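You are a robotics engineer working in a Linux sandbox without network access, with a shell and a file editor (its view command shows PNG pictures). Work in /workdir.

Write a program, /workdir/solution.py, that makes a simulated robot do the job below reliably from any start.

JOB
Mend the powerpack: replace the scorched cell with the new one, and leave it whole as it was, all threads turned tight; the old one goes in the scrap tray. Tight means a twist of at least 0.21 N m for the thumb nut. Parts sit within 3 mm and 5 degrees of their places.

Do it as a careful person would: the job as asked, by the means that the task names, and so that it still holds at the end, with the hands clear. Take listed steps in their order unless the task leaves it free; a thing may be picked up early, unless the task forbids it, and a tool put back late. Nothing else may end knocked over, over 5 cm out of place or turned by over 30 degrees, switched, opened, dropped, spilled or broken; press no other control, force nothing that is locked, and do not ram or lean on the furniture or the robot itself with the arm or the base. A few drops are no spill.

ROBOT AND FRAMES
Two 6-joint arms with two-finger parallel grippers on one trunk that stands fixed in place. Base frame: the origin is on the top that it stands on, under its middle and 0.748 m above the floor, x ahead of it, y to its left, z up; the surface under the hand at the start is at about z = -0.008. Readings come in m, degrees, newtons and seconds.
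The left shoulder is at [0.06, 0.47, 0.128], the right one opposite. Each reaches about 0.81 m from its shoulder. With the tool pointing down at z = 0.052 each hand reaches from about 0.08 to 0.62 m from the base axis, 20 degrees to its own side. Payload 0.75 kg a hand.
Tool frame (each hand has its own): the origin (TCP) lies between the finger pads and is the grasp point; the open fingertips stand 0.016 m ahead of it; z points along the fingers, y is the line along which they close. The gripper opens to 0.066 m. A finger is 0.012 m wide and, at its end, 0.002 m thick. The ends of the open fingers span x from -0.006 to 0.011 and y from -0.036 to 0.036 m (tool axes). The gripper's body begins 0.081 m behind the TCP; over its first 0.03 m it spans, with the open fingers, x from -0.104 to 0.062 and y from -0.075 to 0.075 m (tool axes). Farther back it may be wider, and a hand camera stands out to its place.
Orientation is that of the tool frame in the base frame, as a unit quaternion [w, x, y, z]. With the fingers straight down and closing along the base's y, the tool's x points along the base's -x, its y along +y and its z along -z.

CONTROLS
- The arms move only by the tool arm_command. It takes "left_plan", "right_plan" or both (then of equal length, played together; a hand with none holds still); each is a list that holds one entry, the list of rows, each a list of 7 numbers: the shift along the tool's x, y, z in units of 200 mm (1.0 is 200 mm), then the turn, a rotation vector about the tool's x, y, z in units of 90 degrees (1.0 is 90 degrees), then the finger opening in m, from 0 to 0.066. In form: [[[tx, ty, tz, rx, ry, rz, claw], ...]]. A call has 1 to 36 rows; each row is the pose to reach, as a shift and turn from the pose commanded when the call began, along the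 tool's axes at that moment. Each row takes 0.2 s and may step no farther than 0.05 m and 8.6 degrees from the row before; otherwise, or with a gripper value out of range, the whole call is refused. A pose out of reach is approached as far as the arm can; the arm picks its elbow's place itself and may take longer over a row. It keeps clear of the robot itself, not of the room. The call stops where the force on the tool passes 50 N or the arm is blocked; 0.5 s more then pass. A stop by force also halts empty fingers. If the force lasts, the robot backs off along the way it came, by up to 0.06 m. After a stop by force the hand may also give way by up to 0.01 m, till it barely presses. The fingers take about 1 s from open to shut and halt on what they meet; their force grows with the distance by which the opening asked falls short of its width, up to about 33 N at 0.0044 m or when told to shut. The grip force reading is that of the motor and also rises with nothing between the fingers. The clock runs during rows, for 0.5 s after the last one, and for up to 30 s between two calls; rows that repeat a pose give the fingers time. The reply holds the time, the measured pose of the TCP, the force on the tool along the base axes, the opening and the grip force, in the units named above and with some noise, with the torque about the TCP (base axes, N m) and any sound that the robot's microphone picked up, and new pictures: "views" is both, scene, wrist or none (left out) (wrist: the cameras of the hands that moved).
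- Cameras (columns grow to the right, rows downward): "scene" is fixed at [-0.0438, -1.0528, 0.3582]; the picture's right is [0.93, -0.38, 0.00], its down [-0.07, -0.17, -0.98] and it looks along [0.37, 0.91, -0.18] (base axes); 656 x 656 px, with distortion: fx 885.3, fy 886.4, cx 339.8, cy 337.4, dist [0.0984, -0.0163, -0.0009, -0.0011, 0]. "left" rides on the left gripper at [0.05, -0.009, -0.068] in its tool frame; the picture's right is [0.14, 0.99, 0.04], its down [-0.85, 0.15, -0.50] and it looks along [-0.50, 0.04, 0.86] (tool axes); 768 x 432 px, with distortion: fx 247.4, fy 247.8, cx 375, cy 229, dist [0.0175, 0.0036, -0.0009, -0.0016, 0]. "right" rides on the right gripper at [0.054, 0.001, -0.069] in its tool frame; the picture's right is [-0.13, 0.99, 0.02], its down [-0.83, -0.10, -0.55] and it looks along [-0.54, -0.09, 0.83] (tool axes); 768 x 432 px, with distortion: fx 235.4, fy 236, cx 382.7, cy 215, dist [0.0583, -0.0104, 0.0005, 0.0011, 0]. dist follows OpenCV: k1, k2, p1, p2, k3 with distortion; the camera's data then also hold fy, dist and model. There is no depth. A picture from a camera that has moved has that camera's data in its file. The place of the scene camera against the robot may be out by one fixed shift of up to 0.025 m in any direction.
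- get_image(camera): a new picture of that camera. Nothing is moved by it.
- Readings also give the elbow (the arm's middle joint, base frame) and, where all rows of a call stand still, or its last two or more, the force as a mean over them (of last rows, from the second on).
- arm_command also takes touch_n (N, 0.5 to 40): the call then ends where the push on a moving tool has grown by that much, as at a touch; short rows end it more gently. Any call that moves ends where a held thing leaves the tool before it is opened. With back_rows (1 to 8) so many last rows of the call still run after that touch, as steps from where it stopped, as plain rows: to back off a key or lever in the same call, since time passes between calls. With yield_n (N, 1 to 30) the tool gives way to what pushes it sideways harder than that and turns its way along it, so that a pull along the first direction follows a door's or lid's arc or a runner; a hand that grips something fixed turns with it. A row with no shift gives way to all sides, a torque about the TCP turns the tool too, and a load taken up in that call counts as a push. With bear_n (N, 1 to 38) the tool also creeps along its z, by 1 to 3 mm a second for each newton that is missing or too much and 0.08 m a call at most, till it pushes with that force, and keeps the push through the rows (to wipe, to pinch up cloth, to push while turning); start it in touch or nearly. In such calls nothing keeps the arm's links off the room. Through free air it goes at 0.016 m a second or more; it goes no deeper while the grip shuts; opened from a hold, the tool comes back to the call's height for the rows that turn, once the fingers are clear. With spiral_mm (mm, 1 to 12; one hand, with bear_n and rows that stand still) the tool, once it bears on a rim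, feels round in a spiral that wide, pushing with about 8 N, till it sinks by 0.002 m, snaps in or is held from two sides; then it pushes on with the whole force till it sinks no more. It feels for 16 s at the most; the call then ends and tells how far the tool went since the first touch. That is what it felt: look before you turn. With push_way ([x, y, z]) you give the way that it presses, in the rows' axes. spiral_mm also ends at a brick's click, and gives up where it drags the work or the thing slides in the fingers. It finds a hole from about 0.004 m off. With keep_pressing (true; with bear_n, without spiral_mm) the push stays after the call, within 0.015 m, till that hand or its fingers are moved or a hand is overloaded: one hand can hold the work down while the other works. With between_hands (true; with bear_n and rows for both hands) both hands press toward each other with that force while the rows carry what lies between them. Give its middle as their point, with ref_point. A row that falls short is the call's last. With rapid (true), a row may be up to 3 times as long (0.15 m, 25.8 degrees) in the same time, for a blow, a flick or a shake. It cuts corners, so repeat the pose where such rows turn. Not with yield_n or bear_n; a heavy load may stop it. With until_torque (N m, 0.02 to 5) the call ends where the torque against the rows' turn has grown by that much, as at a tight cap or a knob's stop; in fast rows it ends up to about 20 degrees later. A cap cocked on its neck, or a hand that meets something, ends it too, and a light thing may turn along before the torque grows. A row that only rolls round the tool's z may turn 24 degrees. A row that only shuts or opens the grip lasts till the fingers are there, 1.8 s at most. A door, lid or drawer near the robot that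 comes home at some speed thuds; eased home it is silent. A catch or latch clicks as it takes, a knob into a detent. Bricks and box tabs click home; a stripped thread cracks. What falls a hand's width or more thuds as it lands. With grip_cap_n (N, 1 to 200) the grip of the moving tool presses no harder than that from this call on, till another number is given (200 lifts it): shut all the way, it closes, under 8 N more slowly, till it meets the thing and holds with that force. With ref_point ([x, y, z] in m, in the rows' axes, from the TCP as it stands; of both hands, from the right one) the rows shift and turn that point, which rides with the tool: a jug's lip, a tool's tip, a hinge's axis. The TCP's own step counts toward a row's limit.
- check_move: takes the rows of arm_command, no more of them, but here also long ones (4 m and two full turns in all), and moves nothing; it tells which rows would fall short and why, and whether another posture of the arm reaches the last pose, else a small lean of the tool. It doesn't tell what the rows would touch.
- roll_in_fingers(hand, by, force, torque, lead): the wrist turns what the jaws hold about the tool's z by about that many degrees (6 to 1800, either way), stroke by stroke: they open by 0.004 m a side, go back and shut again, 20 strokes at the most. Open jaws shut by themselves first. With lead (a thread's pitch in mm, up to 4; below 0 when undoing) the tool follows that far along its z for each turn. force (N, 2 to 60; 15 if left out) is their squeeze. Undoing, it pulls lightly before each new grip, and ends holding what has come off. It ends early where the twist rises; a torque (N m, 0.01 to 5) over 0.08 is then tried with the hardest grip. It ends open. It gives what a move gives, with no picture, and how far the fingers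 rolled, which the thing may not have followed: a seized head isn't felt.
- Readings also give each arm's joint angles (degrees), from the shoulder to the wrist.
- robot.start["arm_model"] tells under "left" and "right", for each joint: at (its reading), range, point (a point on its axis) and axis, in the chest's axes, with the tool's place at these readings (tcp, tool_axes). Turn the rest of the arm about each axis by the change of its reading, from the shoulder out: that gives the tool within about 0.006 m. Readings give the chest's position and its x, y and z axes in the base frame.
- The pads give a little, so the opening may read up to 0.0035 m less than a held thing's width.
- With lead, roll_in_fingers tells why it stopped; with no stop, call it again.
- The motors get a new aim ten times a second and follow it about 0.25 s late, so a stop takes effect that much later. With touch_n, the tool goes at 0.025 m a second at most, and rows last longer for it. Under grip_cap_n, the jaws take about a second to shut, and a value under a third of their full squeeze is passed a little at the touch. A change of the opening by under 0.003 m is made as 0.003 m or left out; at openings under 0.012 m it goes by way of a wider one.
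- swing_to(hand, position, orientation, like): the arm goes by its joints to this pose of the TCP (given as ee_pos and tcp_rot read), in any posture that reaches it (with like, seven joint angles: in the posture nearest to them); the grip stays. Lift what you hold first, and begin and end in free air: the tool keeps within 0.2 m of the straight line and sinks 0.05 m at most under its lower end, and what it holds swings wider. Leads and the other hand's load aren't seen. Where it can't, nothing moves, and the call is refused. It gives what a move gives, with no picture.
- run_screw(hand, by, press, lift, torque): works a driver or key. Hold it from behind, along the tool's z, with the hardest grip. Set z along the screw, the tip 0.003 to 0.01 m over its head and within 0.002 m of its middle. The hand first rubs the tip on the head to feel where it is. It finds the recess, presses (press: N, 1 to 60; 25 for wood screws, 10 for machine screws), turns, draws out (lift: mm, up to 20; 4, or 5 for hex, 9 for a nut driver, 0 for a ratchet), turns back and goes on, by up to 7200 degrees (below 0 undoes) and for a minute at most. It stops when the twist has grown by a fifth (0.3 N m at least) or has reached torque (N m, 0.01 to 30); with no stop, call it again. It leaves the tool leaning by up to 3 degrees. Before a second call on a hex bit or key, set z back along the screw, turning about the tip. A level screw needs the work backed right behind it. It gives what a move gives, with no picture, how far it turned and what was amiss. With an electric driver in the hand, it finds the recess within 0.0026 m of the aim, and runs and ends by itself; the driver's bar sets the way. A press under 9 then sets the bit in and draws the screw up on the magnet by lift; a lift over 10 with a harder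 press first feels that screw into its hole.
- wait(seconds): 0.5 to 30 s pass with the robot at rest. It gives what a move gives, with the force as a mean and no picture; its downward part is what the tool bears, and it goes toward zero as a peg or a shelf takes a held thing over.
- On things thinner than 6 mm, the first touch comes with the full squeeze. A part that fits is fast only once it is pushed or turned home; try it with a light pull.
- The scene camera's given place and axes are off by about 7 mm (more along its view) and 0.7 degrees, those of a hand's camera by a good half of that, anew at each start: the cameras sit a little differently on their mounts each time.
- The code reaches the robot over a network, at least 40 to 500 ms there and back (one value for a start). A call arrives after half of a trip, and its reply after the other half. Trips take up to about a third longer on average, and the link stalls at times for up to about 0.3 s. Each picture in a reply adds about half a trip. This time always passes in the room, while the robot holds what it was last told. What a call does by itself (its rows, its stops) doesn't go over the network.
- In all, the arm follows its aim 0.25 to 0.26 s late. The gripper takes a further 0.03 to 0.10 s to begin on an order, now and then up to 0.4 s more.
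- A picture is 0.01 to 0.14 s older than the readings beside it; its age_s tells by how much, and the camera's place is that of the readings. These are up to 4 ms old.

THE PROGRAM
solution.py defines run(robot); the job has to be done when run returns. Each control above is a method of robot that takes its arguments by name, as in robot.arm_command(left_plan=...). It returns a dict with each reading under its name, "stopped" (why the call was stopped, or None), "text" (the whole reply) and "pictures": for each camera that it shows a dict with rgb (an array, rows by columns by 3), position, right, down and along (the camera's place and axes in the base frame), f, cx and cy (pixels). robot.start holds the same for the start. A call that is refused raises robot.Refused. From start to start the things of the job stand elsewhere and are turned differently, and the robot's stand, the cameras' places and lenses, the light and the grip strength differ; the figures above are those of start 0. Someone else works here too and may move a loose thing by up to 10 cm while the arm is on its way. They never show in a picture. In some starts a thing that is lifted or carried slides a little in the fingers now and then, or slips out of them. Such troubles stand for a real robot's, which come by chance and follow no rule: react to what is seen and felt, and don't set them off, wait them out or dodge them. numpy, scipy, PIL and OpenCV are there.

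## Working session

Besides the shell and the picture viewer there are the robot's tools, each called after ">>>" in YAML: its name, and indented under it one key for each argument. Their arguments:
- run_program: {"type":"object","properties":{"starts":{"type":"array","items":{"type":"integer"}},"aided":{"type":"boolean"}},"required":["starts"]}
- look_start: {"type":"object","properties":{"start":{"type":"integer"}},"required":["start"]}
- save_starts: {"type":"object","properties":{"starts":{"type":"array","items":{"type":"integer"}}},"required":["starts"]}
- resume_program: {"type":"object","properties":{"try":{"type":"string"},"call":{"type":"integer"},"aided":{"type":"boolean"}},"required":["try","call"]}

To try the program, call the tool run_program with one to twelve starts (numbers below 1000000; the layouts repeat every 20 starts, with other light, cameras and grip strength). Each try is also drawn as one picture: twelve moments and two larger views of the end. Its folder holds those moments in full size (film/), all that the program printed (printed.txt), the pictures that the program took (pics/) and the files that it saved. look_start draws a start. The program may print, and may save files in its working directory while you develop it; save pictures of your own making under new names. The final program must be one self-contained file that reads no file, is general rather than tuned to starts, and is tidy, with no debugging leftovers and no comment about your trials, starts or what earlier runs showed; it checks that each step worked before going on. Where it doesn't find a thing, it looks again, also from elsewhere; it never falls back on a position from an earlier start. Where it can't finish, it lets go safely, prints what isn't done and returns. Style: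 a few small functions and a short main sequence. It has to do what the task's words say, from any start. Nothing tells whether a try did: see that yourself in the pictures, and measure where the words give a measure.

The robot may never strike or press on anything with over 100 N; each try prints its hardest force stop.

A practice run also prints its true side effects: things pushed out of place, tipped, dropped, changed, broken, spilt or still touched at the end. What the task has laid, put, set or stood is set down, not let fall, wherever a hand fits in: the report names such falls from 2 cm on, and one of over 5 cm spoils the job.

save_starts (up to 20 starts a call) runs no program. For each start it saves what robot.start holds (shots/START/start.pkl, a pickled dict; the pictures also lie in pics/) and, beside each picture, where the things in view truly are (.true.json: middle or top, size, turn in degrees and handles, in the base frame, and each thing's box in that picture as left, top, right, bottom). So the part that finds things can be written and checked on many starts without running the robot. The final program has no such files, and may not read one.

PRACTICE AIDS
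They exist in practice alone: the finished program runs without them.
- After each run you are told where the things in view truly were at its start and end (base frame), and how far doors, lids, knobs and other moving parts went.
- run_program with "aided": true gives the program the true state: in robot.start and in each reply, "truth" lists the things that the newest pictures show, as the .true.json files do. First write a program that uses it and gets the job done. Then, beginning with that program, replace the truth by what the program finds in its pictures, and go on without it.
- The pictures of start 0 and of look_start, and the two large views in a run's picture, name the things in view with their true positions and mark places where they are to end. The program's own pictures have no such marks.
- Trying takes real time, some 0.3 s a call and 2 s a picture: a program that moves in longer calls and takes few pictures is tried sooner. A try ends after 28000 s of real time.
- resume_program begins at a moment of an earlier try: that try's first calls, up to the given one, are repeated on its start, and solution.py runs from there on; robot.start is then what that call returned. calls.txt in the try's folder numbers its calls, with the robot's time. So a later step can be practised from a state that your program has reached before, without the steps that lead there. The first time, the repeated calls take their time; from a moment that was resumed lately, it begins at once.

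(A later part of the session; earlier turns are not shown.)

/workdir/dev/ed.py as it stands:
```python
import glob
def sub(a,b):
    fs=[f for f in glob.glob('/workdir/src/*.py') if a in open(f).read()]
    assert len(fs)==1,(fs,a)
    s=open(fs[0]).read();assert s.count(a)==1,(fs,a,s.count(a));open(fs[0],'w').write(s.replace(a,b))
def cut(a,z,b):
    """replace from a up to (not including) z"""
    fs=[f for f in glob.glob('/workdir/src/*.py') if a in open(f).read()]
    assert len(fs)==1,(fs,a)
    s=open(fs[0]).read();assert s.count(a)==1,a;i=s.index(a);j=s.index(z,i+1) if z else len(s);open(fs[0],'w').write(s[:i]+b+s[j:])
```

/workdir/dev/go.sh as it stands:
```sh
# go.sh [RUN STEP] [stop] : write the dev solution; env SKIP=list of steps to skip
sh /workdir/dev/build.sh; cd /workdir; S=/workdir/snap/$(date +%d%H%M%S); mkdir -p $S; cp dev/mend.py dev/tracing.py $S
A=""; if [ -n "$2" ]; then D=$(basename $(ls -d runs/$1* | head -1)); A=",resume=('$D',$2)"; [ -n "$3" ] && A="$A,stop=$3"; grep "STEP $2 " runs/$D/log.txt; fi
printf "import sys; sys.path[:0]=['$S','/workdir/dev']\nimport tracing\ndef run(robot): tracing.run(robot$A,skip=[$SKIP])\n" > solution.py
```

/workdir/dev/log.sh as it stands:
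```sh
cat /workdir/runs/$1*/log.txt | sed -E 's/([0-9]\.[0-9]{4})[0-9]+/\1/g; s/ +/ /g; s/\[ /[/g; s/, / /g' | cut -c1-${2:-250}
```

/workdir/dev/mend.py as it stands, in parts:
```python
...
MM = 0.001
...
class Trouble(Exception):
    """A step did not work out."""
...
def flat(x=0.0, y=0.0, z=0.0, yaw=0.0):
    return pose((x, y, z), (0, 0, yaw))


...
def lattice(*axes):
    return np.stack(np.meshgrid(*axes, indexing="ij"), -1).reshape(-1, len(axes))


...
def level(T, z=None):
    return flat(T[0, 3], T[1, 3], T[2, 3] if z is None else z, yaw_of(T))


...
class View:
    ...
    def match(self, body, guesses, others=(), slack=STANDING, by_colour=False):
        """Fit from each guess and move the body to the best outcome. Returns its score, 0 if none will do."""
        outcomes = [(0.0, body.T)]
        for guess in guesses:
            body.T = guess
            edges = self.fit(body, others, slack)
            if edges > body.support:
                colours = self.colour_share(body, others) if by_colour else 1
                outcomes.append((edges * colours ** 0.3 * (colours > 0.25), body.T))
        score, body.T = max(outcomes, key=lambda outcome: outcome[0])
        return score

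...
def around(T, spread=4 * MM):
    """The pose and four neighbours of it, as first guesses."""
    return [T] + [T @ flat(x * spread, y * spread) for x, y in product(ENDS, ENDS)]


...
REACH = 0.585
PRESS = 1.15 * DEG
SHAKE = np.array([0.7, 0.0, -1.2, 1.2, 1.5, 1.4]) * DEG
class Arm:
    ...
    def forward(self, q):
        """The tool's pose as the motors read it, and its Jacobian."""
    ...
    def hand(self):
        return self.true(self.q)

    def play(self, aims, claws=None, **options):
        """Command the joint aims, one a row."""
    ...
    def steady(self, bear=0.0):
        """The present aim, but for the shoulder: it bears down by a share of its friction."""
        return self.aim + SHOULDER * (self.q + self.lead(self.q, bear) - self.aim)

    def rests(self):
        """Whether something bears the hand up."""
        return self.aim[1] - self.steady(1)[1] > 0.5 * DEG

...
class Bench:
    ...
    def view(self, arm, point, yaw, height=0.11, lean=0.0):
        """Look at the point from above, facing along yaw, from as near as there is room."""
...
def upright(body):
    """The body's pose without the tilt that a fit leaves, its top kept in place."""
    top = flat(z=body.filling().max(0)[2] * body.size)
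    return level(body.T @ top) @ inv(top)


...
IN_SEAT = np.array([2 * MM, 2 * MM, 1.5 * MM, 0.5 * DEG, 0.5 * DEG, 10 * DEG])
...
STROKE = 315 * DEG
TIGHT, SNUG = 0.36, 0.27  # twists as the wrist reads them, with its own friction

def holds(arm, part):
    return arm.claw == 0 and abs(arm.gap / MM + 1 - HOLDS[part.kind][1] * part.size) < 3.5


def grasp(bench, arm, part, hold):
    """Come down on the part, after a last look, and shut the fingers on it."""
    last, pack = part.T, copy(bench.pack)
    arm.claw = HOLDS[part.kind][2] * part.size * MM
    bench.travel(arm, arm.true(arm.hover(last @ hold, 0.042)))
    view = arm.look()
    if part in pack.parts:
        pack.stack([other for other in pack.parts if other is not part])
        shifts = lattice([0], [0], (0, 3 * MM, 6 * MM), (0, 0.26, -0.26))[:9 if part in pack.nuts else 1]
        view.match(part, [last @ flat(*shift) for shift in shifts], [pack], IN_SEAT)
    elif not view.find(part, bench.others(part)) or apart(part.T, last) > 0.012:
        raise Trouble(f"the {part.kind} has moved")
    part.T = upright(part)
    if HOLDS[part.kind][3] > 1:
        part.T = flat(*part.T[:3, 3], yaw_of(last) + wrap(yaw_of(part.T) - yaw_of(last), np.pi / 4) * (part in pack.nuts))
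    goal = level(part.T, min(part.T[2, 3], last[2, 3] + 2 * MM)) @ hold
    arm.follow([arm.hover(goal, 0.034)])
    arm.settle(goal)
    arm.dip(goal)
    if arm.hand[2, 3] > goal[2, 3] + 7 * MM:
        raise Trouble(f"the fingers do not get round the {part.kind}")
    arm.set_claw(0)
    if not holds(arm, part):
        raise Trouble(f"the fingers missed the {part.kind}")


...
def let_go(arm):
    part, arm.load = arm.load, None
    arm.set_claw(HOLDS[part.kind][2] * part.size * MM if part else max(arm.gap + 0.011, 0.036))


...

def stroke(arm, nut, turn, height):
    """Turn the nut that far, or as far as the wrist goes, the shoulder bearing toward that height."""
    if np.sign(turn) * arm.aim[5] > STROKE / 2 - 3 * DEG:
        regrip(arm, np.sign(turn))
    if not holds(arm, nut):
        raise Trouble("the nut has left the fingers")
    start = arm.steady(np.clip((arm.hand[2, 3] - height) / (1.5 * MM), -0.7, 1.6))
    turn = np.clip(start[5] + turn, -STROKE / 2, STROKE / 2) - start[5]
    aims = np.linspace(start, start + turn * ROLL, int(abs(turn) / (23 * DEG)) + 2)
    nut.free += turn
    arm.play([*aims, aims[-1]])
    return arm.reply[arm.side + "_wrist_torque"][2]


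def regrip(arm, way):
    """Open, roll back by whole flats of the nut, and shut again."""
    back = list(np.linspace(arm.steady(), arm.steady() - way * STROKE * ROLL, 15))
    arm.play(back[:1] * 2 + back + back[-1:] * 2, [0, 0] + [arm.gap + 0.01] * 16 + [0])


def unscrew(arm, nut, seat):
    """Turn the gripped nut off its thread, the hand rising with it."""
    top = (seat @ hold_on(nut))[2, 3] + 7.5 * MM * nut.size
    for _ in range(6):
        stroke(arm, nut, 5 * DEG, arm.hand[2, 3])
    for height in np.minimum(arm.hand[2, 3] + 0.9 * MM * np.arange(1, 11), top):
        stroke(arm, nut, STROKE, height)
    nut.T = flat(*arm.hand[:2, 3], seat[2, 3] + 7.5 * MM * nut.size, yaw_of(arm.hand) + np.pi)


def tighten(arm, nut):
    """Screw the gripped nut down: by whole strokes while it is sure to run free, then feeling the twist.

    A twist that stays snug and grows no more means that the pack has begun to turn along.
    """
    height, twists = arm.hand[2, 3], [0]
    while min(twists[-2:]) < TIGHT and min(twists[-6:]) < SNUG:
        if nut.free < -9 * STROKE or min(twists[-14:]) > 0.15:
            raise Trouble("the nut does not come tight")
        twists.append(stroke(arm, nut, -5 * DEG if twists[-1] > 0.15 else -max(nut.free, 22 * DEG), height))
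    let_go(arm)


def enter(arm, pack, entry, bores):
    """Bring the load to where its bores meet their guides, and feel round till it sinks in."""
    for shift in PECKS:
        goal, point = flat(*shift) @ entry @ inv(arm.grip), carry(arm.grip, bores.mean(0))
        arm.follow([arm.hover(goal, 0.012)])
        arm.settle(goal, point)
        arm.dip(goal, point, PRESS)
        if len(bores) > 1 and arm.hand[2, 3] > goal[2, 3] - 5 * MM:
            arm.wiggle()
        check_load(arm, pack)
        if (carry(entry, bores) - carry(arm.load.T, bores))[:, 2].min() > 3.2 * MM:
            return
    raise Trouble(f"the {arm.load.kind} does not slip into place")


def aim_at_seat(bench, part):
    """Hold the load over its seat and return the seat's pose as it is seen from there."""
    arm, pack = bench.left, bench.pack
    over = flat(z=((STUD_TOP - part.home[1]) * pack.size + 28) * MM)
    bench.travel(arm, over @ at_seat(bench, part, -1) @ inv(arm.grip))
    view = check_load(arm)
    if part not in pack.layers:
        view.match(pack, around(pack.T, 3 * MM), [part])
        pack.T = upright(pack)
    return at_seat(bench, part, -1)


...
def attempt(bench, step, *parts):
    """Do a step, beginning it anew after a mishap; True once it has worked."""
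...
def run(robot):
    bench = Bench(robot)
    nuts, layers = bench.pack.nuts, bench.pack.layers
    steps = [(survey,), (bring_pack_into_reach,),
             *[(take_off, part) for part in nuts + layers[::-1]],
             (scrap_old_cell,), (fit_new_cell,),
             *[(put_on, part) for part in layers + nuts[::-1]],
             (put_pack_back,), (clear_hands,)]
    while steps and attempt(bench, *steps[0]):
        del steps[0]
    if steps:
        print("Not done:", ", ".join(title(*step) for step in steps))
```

```bash
cd /workdir/dev; grep -l -i "left the tool\|slipped" ../runs/*/printed.txt ../runs/*/log.txt; sh log.sh 030 170 | grep -v "stroke\|settle" | awk '{n=substr($1,2)+0} n>=225' | head -90; cat ../runs/030*/printed.txt
```

```text
../runs/028_start17/printed.txt
../runs/030_start17/printed.txt
../runs/014_start0/log.txt
../runs/015_start0/log.txt
../runs/028_start17/log.txt
../runs/030_start17/log.txt
../runs/035_start3/log.txt
[225 p53] dip [0.4 -2.1 3.5 -1.2 -0.2 0.2] lag1.82
[226 p53] === STEP 7 take_off pad t669 cpu14
[226 p53] spot [100. 155. -6.9 0. 0. 0. ]
[226 p53] > locate left pack t669
[228 p54] match pack 0.90 c1.00 d [-1.6 -0.8 0.1 0. 0.4 0.1] err[-4. -0.3 3.8] tilt0
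[228 p54] > grasp left pad t678
[230 p55] match pad 0.88 c1.00 d [1.6 0. -0.7 -0.1 0.7 0. ] err[-3.9 -2.8 2.1] tilt0
[239 p55] dip [-2.3 2.3 0.3 -0.6 -0.4 -0.1] lag-0.04
[240 p55] set_claw gap 0.0376
[240 p55] > lift left t706
[241 p55] slide [-1.4 3.5 -5.6 0.8 0.4 0. ] lag-2.24
[242 p56] match pad 0.93 c1.00 d [2.2 -0.3 -0.7 0.1 -1.1 -0.1] err[-2.5 -3.2 2.6] tilt1
[242 p56] > lay left [100. 155. -6.9 0. 0. 0. ] t709
[243 p56] arm_command STOP stopped in row 8 (left hand): the held thing left the tool; the commanded pose is now the measured one
[244 p56] TROUBLE in lay stopped in row 8 (left hand): the held thing left the tool; the commanded pose is now the measured one
[245 p56] > locate left pad t715
[247 p57] match pad 0.51 c0.70 d [48.7 -51.3 0.3 -0.5 0. -6.3] err[-17.8 -10.3 3.4] tilt90
[249 p58] match pad 0.46 c0.55 d [-12.5 7.7 0.2 0. 0. -0. ] err[-15.4 4.2 3.6] tilt90
[249 p58] === STEP 8 take_off bar t720 cpu18
[249 p58] spot [400. 215. -6.9 0. 0. -90. ]
[249 p58] > locate left pack t720
[251 p59] match pack 0.90 c1.00 d [-1.5 -0.5 0.4 0.3 0.4 -0.1] err[-3.7 0.3 4.3] tilt0
[251 p59] > grasp left bar t727
[253 p60] match bar 0.90 c1.00 d [1. 0.2 -0.8 -0.2 0.4 -0.1] err[-3.9 -1.6 2.9] tilt0
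[257 p60] dip [0.3 0.3 -0.2 -0.2 0.1 0.1] lag-0.17
[258 p60] set_claw gap 0.0378
[258 p60] > lift left t742
[259 p60] slide [-1.6 2.9 -5.7 0.7 0.4 -0.2] lag-2.30
[260 p61] match bar 0.93 c0.76 d [2. 0.7 -1.2 0. -1.9 0.2] err[-2.9 -3.4 5. ] tilt1
[260 p61] > lay left [400. 215. -6.9 0. 0. -90. ] t746
[262 p62] match bar 0.93 c0.78 d [-0.1 0. 0. 0.1 -0. 0. ] err[-2.6 -4.3 8.7] tilt5
[263 p62] > set_down left [400. 215. -6.9 0. 0. -90. ] 0.012 t752
[264 p62] dip [-0.1 -0. -1.7 -0. 0.1 -0.1] lag0.76
[265 p62] === STEP 9 scrap_old_cell t758 cpu22
[265 p62] > locate left pack t758
[267 p63] match pack 0.60 c1.00 d [-1.1 0.2 -0.9 -0.1 0.1 -0.2] err[-4.1 -0.5 3.3] tilt0
[272 p65] find_scorched (np.float64(12.5) 10)
[272 p65] > locate left pack t778
[274 p66] match pack 0.59 c1.00 d [0.4 0.3 -0.3 -0.1 -0. 0.1] err[-3.6 -1. 3. ] tilt0
[274 p66] > grasp left old cell t784
[276 p67] match old cell 0.50 c0.99 d [-0.1 -0.3 -0.5 0.2 0. -2.5] err[-3.7 -1.3 2.2] tilt0
[280 p67] dip [0.4 0.5 -1.1 -0. -0.2 -0.3] lag-0.31
[281 p67] set_claw gap 0.0181
[281 p67] > lift left t799
[282 p67] slide [-0.1 1.6 -3.7 0.6 0.4 0. ] lag-2.08
[283 p68] match old cell 0.50 c1.00 d [2.7 0.7 -3. -0.7 -0.2 -0.3] err[-3.6 -1.6 -0.7] tilt3
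[283 p68] > locate left tray t804
[285 p69] match tray 0.69 c0.67 d [7.9 -2.6 -6.7 -0. 0.4 -0.4] err[-4.5 -4.3 -3.6] tilt0
[285 p69] > lay left [172.6 -34.4 -10.6 0. 0. -77.1] t808
[287 p70] match old cell 0.68 c1.00 d [2.3 0.9 -0.8 0.7 -1.5 0.1] err[-2.4 -6.9 0.8] tilt7
[288 p70] > set_down left [172.6 -34.4 -10.6 0. 0. -77.1] 0.012 t813
[289 p70] dip [-0.8 1. 3.8 -0.7 -0.3 0.3] lag1.46
[290 p70] > locate left tray t818
[292 p71] match tray 0.68 c0.55 d [3.6 -2.9 -6.2 0.3 -0.6 0.3] err[-4.9 -9.1 -9.8] tilt0
[292 p71] === STEP 10 fit_new_cell t821 cpu25
[292 p71] > locate left pack t821
[294 p72] match pack 0.60 c1.00 d [-0. -0.3 0.1 -0.1 0. 0. ] err[-3.7 -1. 3.1] tilt0
[294 p72] > locate left cell t825
[294 p72] TROUBLE in locate there is no room for the hand
[294 p72] > locate left pack t825
[296 p73] match pack 0.61 c1.00 d [-0.5 -0.1 -0.1 0. 0. -0. ] err[-3.7 -0.5 3. ] tilt0
[296 p73] > locate left cell t828
[296 p73] TROUBLE in locate there is no room for the hand
[296 p73] > locate left pack t828
[298 p74] match pack 0.61 c1.00 d [0. 0. 0.1 0. 0. 0. ] err[-3.7 -0.5 3.1] tilt0
[298 p74] > locate left cell t830
[298 p74] TROUBLE in locate there is no room for the hand
[298 p74] > locate left pack t830
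[300 p75] match pack 0.60 c1.00 d [0.5 0.1 -0. -0. -0.1 -0.1] err[-3.7 -1.1 3.1] tilt0
[300 p75] > locate left cell t832
[300 p75] TROUBLE in locate there is no room for the hand
[300 p75] > locate left pack t832
[302 p76] match pack 0.60 c1.00 d [0. -0.3 0.1 -0.1 -0. -0.1] err[-3.9 -0.9 3.2] tilt0
[302 p76] > locate left cell t834
[302 p76] TROUBLE in locate there is no room for the hand
[302 p76] END t834 cpu28
take off pad: stopped in row 8 (left hand): the held thing left the tool; the commanded pose is now the measured one
fit new cell: there is no room for the hand
fit new cell: there is no room for the hand
fit new cell: there is no room for the hand
fit new cell: there is no room for the hand
fit new cell: there is no room for the hand
Not done: fit new cell, put on bar, put on pad, put on board, put on hood, put on handle, put on nut, put on nut, put pack back, clear hands
```

View /workdir/runs/030_start17/film.png

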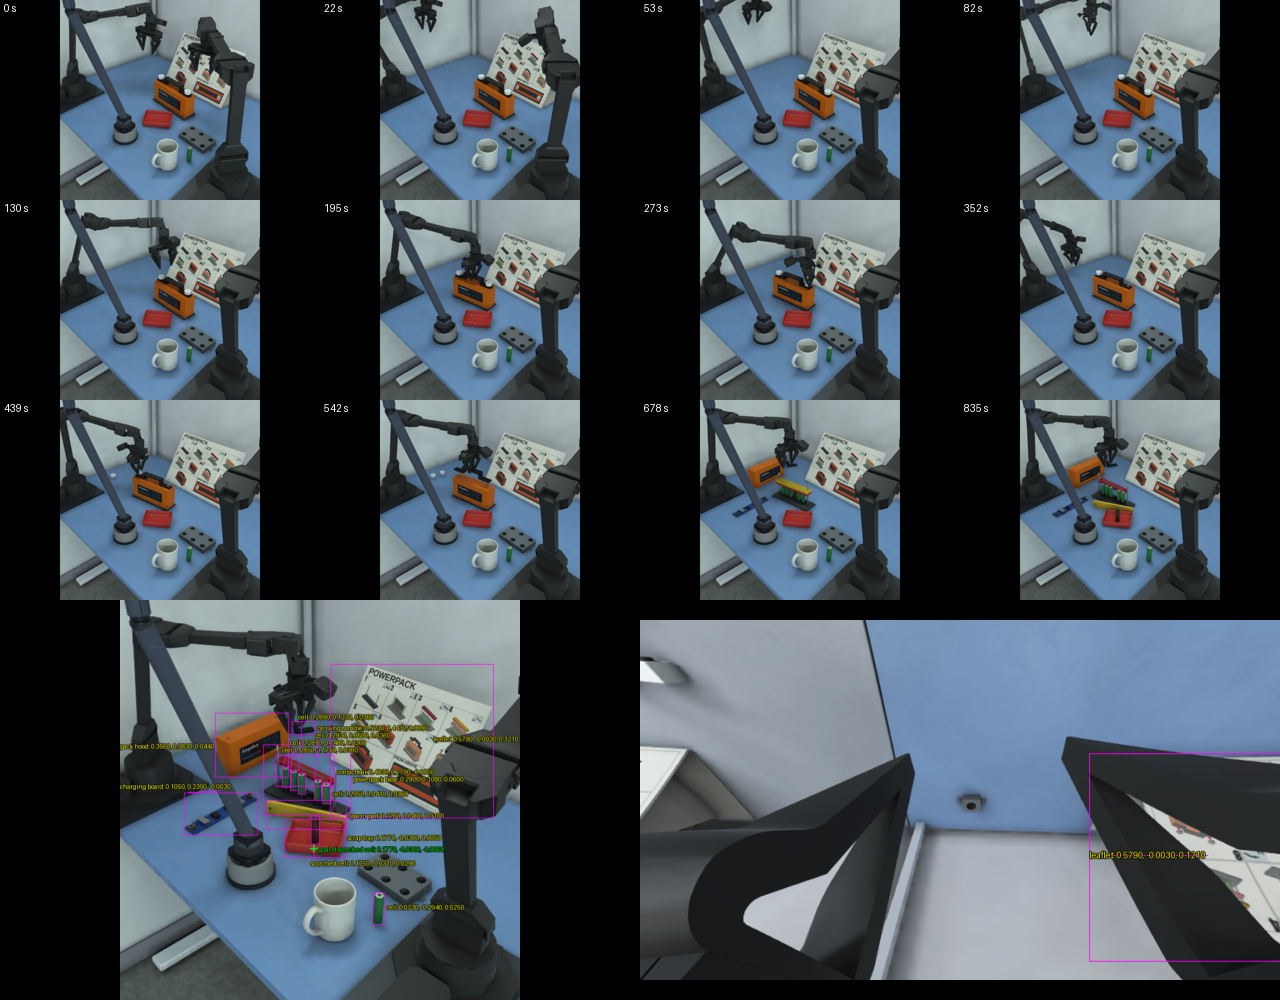

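```bash
cd /workdir/dev; for r in 014 015 028 035; do echo == $r; sh log.sh $r 170 | grep -v "stroke\|settle" | grep -i -B7 -A7 "left the tool\|slipped" | head -60; done; cat ../runs/028*/printed.txt
```

```text
== 014
[81 p20] grip 0.0 [-0.842 -0.5552 0.9537 -0.3115 0.0281 -0.0177] fit 0.01 [0.1093 0.0052 0.0605 -0.0092 0.1279 0.0049]
[84 p21] held 0.16 [-0.3454 -0.0038 0.5913 -1.7386 0.4373 -0.2 ] [(' base' [0.355 0.123 0.056] -80.0 0) ('board' [0.194 0.15 -0.002] -92.0 0)]
[88 p21] dipped [0.2378 0.2432 -9.0265 0.7294 0.7424 -0.0313]
[90 p22] home [0.7372 -0.3567 -0.4572 0.3812 0.2203 -0.0316]
[94 p23] base 0.51 0.82 [355.8991 122.1261 -5.6086 -1.5325 0.3958 -80.416 ] [0.1206 -0.1183 -0.0015 -0.0002 0.0001 -0.0313] [(' base' [0.355 0.123 0.056] -80.0 0) ('board
[96 p24] hood 0.88 [356.2389 577.792 -7.0535 0.0173 0.3203 -0.2687]
[104 p25] grip 0.0556 [0.3245 0.4554 0.8931 0.178 -0.402 -0.1311] fit 0.93 [0.3356 0.5266 -0.3326 0.0919 0.0849 0.0301]
[105 p25] arm_command STOP stopped in row 8 (left hand): the held thing left the tool; the commanded pose is now the measured one
[109 p26] held 0.07 [-0.3773 -0.0001 -0.9563 -0.2102 1.1158 0.3312] [(' base' [0.355 0.123 0.056] -80.0 0) (' hood' [0.341 0.568 0.041] -3.0 0)]
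[113 p26] dipped [-0.0993 -0.6227 -8.1411 0.8375 0.0514 0.0676]
[115 p27] home [1.686 -0.805 3.4181 0.3753 -0.7199 -0.0116]
[119 p28] base 0.48 0.82 [371.0992 116.5442 -5.7316 1.2471 -0.9681 -80.3969] [0.1376 0.2388 0.0002 -0.0008 0.0001 -0.0634] [(' base' [0.355 0.123 0.056] -80.0 0) (' hood'
[121 p29] handle 0.76 [354.4932 499.8652 -7.265 0.0323 -0.1547 -0.0744]
[129 p30] grip 0.0229 [1.7133 0.2926 5.1164 0.0532 -0.6327 0.0062] fit 0.65 [-0.4813 0.328 -0.4346 0.6166 -0.4513 0.0087]
[132 p31] held 0.66 [0.8109 0.1216 -0.622 0.1505 -0.1696 0.0221] [(' base' [0.355 0.123 0.056] -80.0 0) ('andle' [0.368 0.117 0.153] -80.0 1)]
== 015
[90 p19] dipped [0.28 -0.59 1.08 -0.35 -0.47 -0.18]
[91 p20] [('b nut' [0.34 0.209 0.13] -42.0 1) ('b nut' [0.403 0.421 0.0] 104.0 0)]
[92 p20] 0 True [-0.16 -1.44 1.16] 0.0258 [-0.1 0.48 -0.21 -0.15 0.16 -0.47] [-0.23 -0.13 0.07] -157.2973
[94 p21] 0.1446 [-88.66 -0.28 121.86 -0.02 0.04 33.72] [(' base' [0.355 0.123 0.056] -80.0 0) ('b nut' [0.339 0.204 0.125] -54.0 42) ('b nut' [0.403 0.421 0.0] 104.0 0)]
[95 p21] 1 True [1.65 -2.81 -0.14] 0.0297 [-0.09 0.26 -0.09 -0.09 0.62 -0.59] [0.07 0.17 0.07] -157.1798
[96 p21] arm_command heard: thud
[97 p22] 0.2307 [-86.27 -0.25 122.34 -0.25 0.08 26.38] [(' base' [0.361 0.127 0.056] -76.0 0) ('b nut' [0.451 0.329 0.0] -3.0 0) ('b nut' [0.403 0.421 0.0] 104.0 0)]
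[98 p22] arm_command STOP stopped in row 18 (left hand): the held thing left the tool; the commanded pose is now the measured one
[98 p22] 2 False [2.52 -0.01 -3.39] 0.0 [0. 0. 0. 0. 0. 0.] [0.14 0.19 0.04] -157.5722
[99 p23] [(' base' [0.36 0.127 0.057] -76.0 1) ('b nut' [0.451 0.329 0.0] -3.0 0) ('b nut' [0.403 0.421 0.0] 104.0 0)]
== 028
[80 p33] spot [320. 470. -6.9 0. 0. 0. ]
[80 p33] > locate left pack t220
[82 p34] match pack 0.72 c0.77 d [-0.1 1.3 0.1 0.5 0. 0. ] err[-2.2 -1.1 3.3] tilt0
[82 p34] > grasp left nut t223
[84 p35] match nut 0.77 c1.00 d [-1. 0.7 1.7 0.1 -0.2 9.3] err[-3.7 -1.3 4.4] tilt0
[90 p35] dip [-0.5 1.5 0.5 -0.5 -0.5 -0. ] lag-0.47
[91 p35] set_claw gap 0.0279
[106 p35] arm_command STOP stopped in row 7 (left hand): the held thing left the tool; the commanded pose is now the measured one
[107 p35] spot [320. 470. -6.9 0. 0. 0. ]
[107 p35] > locate left pack t316
[109 p36] match pack 0.78 c0.83 d [1.3 -6.9 -0.2 -0.1 0. -7.9] err[-3.2 -0.2 3.1] tilt0
[109 p36] > grasp left nut t320
[111 p37] match nut 0.79 c1.00 d [-0.4 1. 7.1 0. -0.3 18.8] err[-4. -1.7 3.7] tilt0
[116 p37] dip [0.9 0.7 15.3 -1.7 -0.9 -0.2] lag0.88
[116 p37] TROUBLE in grasp the fingers do not get round the nut
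== 035
[632 p148] > lift left t1731
[634 p149] match nut 0.56 c1.00 d [1.1 -1. -1.3 -0.1 -1.4 -0.4] err[-5.5 -4.6 3.4] tilt9
[637 p150] match nut 0.69 c1.00 d [-0.2 -0. 0.1 0. 0.2 0.4] err[-10.3 -4.9 0.1] tilt2
[637 p150] match pack 0.71 c0.40 d [0.1 -0. -0. -0.4 0.4 0.1] err[-12.5 -4.2 -0.3] tilt0
[637 p150] > enter left pack [302.6 221.4 124.5 0. 0. 97.3] [[0. 0. 0.]] t1743
[641 p150] dip [0.1 0.1 -4.4 0.2 0.4 0. ] lag0.33
[642 p151] match nut 0.77 c1.00 d [0.3 0. 0.1 0. -1.5 -0.3] err[-10.3 -4.1 1.1] tilt1
[649 p151] arm_command STOP stopped in row 13 (left hand): the held thing left the tool; the commanded pose is now the measured one
[660 p151] twist_home False [0.03 0.02 0.01] [301.3 220. 139.8 -86.8] gap 0.0 lag[-0. -0.9 -0.5 0. 0.1 -0.3]
[682 p151] > locate left pack t1933
[685 p152] match pack 0.55 c0.51 d [-8.3 0.4 -1. -0.4 -0.3 -14.4] err[-13.4 -6.4 -1.3] tilt0
[685 p152] > grasp left nut [-0. 0. 20. -0.] t1944
[688 p153] match nut 0.82 c1.00 d [0.5 -0.7 4.9 -0.1 -0.3 4.4] err[-10.7 -5.9 1.4] tilt0
[692 p153] dip [-0.5 0.5 -1.6 -0.1 0.2 0.2] lag-0.12
[693 p153] set_claw gap 0.0269
[698 p153] arm_command STOP stopped in row 12 (left hand): the held thing left the tool; the commanded pose is now the measured one
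[709 p153] twist_home False [-0.19 -0.23 -0.03] [320.6 222.9 133.2 -66.1] gap 0.0 lag[0. -1. -0.5 0.1 0. -0.5]
[733 p153] > locate left pack t2151
[736 p154] match pack 0.62 c0.60 d [-27.5 -17.7 -0.5 -0.5 -0.1 -16.4] err[-10.5 -2.4 -0.8] tilt0
[738 p155] match pack 0.73 c0.64 d [3.8 -1.2 0. -0.3 0.1 0.1] err[-12.9 -4.8 -0.3] tilt0
[738 p155] > grasp left nut [-0. 0. 20. -0.] t2168
[741 p156] match nut 0.81 c1.00 d [-0.4 -1.2 1.3 -0. -0.3 4.8] err[-10.5 -5.7 0.9] tilt0
[749 p156] dip [0.1 0.1 -1.4 -0.5 0.3 0. ] lag-0.35
[750 p156] set_claw gap 0.0269
[751 p156] arm_command STOP stopped in row 10 (left hand): the held thing left the tool; the commanded pose is now the measured one
[762 p156] twist_home False [-0.11 -0.28 0.04] [337.2 231.4 133.8 -46. ] gap 0.0 lag[-0. -1. -0.5 0.2 0.1 -0.2]
[763 p156] arm_command STOP stopped in row 11 (left hand): the arm was blocked (hand on something outside); the commanded pose is now the measured one
[765 p156] > locate left pack t2232
[768 p157] match pack 0.54 c0.39 d [-12.6 -56.9 1.3 0. 0.4 -2.3] err[-10.8 -4.4 1. ] tilt0
[770 p158] match pack 0.72 c0.58 d [-0.4 -1.3 0.3 -0.5 0.2 0.1] err[-12.2 -3.9 -0. ] tilt0
[770 p158] > grasp left nut [-0. 0. 20. -0.] t2246
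[773 p159] match nut 0.80 c1.00 d [-0.3 -1. 1.9 -0. -0.3 -8.7] err[-9.7 -4.6 1.7] tilt0
[777 p159] dip [-0.6 -0.1 0.5 0.2 0.3 0.3] lag-0.16
[778 p159] set_claw gap 0.0269
[779 p159] arm_command STOP stopped in row 11 (left hand): the held thing left the tool; the commanded pose is now the measured one
[790 p159] twist_home False [-0.22 -0.22 0.05] [312. 291.1 139.2 -77.6] gap 0.0 lag[0.1 -0.8 -0.5 0.1 -0.1 -0.4]
[797 p159] arm_command STOP stopped in row 16 (left hand): the arm was blocked (hand on something outside); the commanded pose is now the measured one
[799 p159] > locate left pack t2334
[802 p160] match pack 0.57 c0.47 d [-30.5 -55.6 -0.7 -0. -0.2 -12.3] err[-11.3 -4.6 -1. ] tilt0
[804 p161] match pack 0.72 c0.58 d [-1.3 -1.3 1.1 -0.7 0.3 0.2] err[-10.4 -2.6 0.8] tilt0
[804 p161] > grasp left nut [-0. 0. 20. -0.] t2348
[807 p162] match nut 0.84 c1.00 d [-1.1 -0.5 1.4 0. -0.3 5.6] err[-9.6 -5.2 2.1] tilt0
[812 p162] dip [-0.2 0.6 -0.5 0.2 -0.1 0.1] lag0.18
[813 p162] set_claw gap 0.0269
[814 p162] arm_command STOP stopped in row 7 (left hand): the held thing left the tool; the commanded pose is now the measured one
[825 p162] twist_home False [0.06 0.18 0.04] [305.1 320.9 133.6 2.8] gap 0.0 lag[-0. -0.7 -0.5 0.1 0.1 -0.7]
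[852 p162] END t2544 cpu33
take off nut: stopped in row 7 (left hand): the held thing left the tool; the commanded pose is now the measured one
take off nut: the fingers do not get round the nut
take off nut: the fingers do not get round the nut
take off nut: the fingers do not get round the nut
take off nut: the fingers do not get round the nut
Not done: take off nut, take off nut, take off handle, take off hood, take off board, take off pad, take off bar, scrap old cell, fit new cell, put on bar, put on pad, put on board, put on hood, put on handle, put on nut, put on nut, put pack back, clear hands
```

```bash
cd /workdir/dev; python - <<'E'
from ed import *
sub('PRESS = 1.15 * DEG','PRESS = 1.35 * DEG\nSTIFFNESS = 200.0  # of the shoulder and the elbow, in N m a radian')
sub('self.steady(1)[1] > 0.5 * DEG','self.steady(1)[1] > 0.75 * DEG')
sub('TIGHT, SNUG = 0.36, 0.27  # twists as the wrist reads them, with its own friction',
    'BEARING, TIGHT = 0.18, 0.29  # twists as the wrist reads them, with about 0.05 N m of its own friction\nHOLD_DOWN = 22.0')
cut('def stroke(','def regrip(','''def stroke(arm, nut, turn, height, force=0.0):
    """Turn the nut that far, or as far as the wrist goes, and return the twist.

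    The shoulder bears toward the height. The force presses the pack on the table, lest it turn along.
    """
    if np.sign(turn) * arm.aim[5] > STROKE / 2 - 8 * DEG:
        regrip(arm, np.sign(turn))
    if not holds(arm, nut):
        raise Trouble("the nut has left the fingers")
    start = arm.steady(np.clip((arm.hand[2, 3] - height) / (1.5 * MM), -0.7, 1.6) * (not force))
    turn = np.clip(start[5] + turn, -STROKE / 2, STROKE / 2) - start[5]
    aims = np.linspace(start, start + turn * ROLL, int(abs(turn) / (23 * DEG)) + 2)
    press = -force * arm.forward(arm.q)[1][2] / STIFFNESS
    nut.free += turn
    arm.play([start + press / 2] * bool(force) + [*(aims + press), aims[-1] + press])
    twist = abs(arm.reply[arm.side + "_wrist_torque"][2])
    if force:
        arm.play([aims[-1] + press / 2, aims[-1]])
    return twist


''')
sub('''    for _ in range(6):
        stroke(arm, nut, 5 * DEG, arm.hand[2, 3])
''','''    if not any(stroke(arm, nut, 22 * DEG, top, HOLD_DOWN) < BEARING for _ in range(4)):
        raise Trouble("the nut does not come loose")
''')
cut('def tighten(','def enter(','''def tighten(arm, nut):
    """Screw the gripped nut down: by whole strokes while it is sure to run free, then feeling the twist."""
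    height, twists = arm.hand[2, 3], [0]
    while min(twists[-2:]) < BEARING or np.mean(twists[-2:]) < TIGHT:
        if nut.free < -9 * STROKE or min(twists[-6:]) > BEARING:
            raise Trouble("the nut does not come tight")
        if twists[-1] < BEARING:
            twists.append(stroke(arm, nut, -max(nut.free, 18 * DEG), height))
        else:
            twists.append(stroke(arm, nut, -12 * DEG, height, HOLD_DOWN))
    let_go(arm)


''')
sub('''        shifts = lattice([0], [0], (0, 3 * MM, 6 * MM), (0, 0.26, -0.26))[:9 if part in pack.nuts else 1]
        view.match(part, [last @ flat(*shift) for shift in shifts], [pack], IN_SEAT)
''','''        shifts = lattice([0], [0], (0, 3 * MM, 6 * MM), (0, 0.4))[:6 if part in pack.nuts else 1]
        guesses = [guess for shift in shifts for guess in around(last @ flat(*shift), 1.5 * MM)]
        if not view.match(part, guesses, [pack], IN_SEAT) and part in pack.nuts:
            raise Trouble("the nut is not to be seen on its stud")
''')
sub('''    goal = level(part.T, min(part.T[2, 3], last[2, 3] + 2 * MM)) @ hold
''','''    goal = level(part.T, last[2, 3] + 2 * MM if part in bench.pack.parts and part in pack.nuts else None) @ hold
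''')
sub('''        for guess in guesses:
            body.T = guess
            edges = self.fit(body, others, slack)
''','''        for k, guess in enumerate(guesses):
            body.T = guess
            edges = self.fit(body, others, slack) + 0.02 * (k == 0)
''')
sub('''        view.match(pack, around(pack.T, 3 * MM), [part])
        pack.T = upright(pack)
''','''        view.match(pack, around(pack.T, 1.5 * MM), [part], IN_SEAT * (0.25, 0.25, 1, 0.3, 0.3, 0.03))
        pack.T = upright(pack)
''')
E
sh log.sh 035 170 | grep -B1 "> enter" | grep match; sh log.sh 037 170 | grep -B1 "> enter" | grep match
```

```text
[474 p117] match bar 0.87 c1.00 d [0.3 -0. -0.1 -0.3 0.1 -0.1] err[-12.1 -7.1 -0.3] tilt0
[500 p123] match pad 0.84 c1.00 d [-0.5 -0. -0.5 -0.4 -0.1 0. ] err[-11.6 -4.5 -0.4] tilt0
[532 p129] match board 0.74 c0.50 d [-0. -0.1 -0. 0.1 -0.1 0.1] err[-11.1 -5.6 -0.4] tilt0
[593 p141] match handle 0.65 c0.87 d [0.9 -0. -0.2 -0.1 0.1 -0. ] err[-12.5 -10.7 -0.2] tilt0
[637 p150] match pack 0.71 c0.40 d [0.1 -0. -0. -0.4 0.4 0.1] err[-12.5 -4.2 -0.3] tilt0
[181 p45] match pack 0.62 c0.34 d [-0.8 0.2 -1.3 -0. -0. 0.1] err[8.7 5.5 0.4] tilt0
[277 p54] match pack 0.71 c0.82 d [-0.3 0.1 -1.6 -0.1 -0.2 0. ] err[8.5 3.9 0.2] tilt0
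```

```bash
cd /workdir/dev; python - <<'E'
from ed import *
sub('''        view.match(pack, around(pack.T, 1.5 * MM), [part], IN_SEAT * (0.25, 0.25, 1, 0.3, 0.3, 0.03))
''','''        if not view.match(pack, around(pack.T, 1.5 * MM), [part], IN_SEAT * (0.25, 0.25, 1, 0.3, 0.3, 0.03)):
            raise Trouble("the pack has moved")
''')
sub('''(put_pack_back,), (clear_hands,)]''','''(put_pack_back,)]''')
sub('''        del steps[0]
''','''        del steps[0]
    attempt(bench, clear_hands)
''')
E
sh go.sh
```

```text
(no output)
```

>>> run_program:
  starts: [49]
  aided: true

```text
start 49: the program ran to its end; ended at 896 s after 286 calls; force stops 1, the hardest at 50 N; side effects: none; picture: runs/042_start49/film.png
truly, at the start (base frame, m): powerpack base middle [0.363, 0.071, 0.065], turned -145.0 degrees; cell middle [0.201, 0.047, 0.032], turned 156.0 degrees; pack hood middle [0.363, 0.071, 0.06], turned -145.0 degrees; carrying handle middle [0.363, 0.071, 0.127], turned -145.0 degrees; thumb nut middle [0.436, 0.122, 0.128], turned 170.0 degrees; thumb nut middle [0.291, 0.02, 0.126], turned -145.0 degrees; pack scrap top [0.404, -0.156, 0.004], turned -121.0 degrees; scrap tray middle [0.404, -0.156, 0.015], turned -121.0 degrees; mug middle [0.043, -0.214, 0.047], turned -131.0 degrees; leaflet middle [0.604, 0.111, 0.141], turned -87.0 degrees
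truly, at the end (base frame, m): powerpack base middle [0.33, 0.101, 0.065], turned -118.0 degrees; cell middle [0.36, 0.156, 0.043], turned -118.0 degrees; cell middle [0.348, 0.134, 0.043], turned -118.0 degrees; cell middle [0.201, 0.047, 0.032], turned 156.0 degrees; cell middle [0.324, 0.089, 0.043], turned -118.0 degrees; cell middle [0.312, 0.067, 0.043], turned -118.0 degrees; cell middle [0.3, 0.045, 0.043], turned -118.0 degrees; contact bar middle [0.064, 0.233, 0.004], turned -179.0 degrees; spacer pad middle [0.222, 0.266, 0.005], turned 151.0 degrees; charging board middle [0.362, 0.313, 0.006], turned -179.0 degrees; pack hood middle [0.361, 0.447, 0.05], turned -179.0 degrees; scorched cell middle [0.203, 0.176, 0.032], turned 121.0 degrees; pack scrap top [0.404, -0.156, 0.004], turned -121.0 degrees; scrap tray middle [0.404, -0.156, 0.015], turned -121.0 degrees
scrap old cell: out of reach
scrap old cell: out of reach
scrap old cell: out of reach
scrap old cell: out of reach
scrap old cell: out of reach
clear hands: stopped in row 7 (left hand): the force on the tool passed its limit at 50 N (the readings are from after the stop) (hand on the other arm); the commanded pose is now the measured one
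Not done: scrap old cell, fit new cell, put on bar, put on pad, put on board, put on hood, put on handle, put on nut, put on nut, put pack back
```

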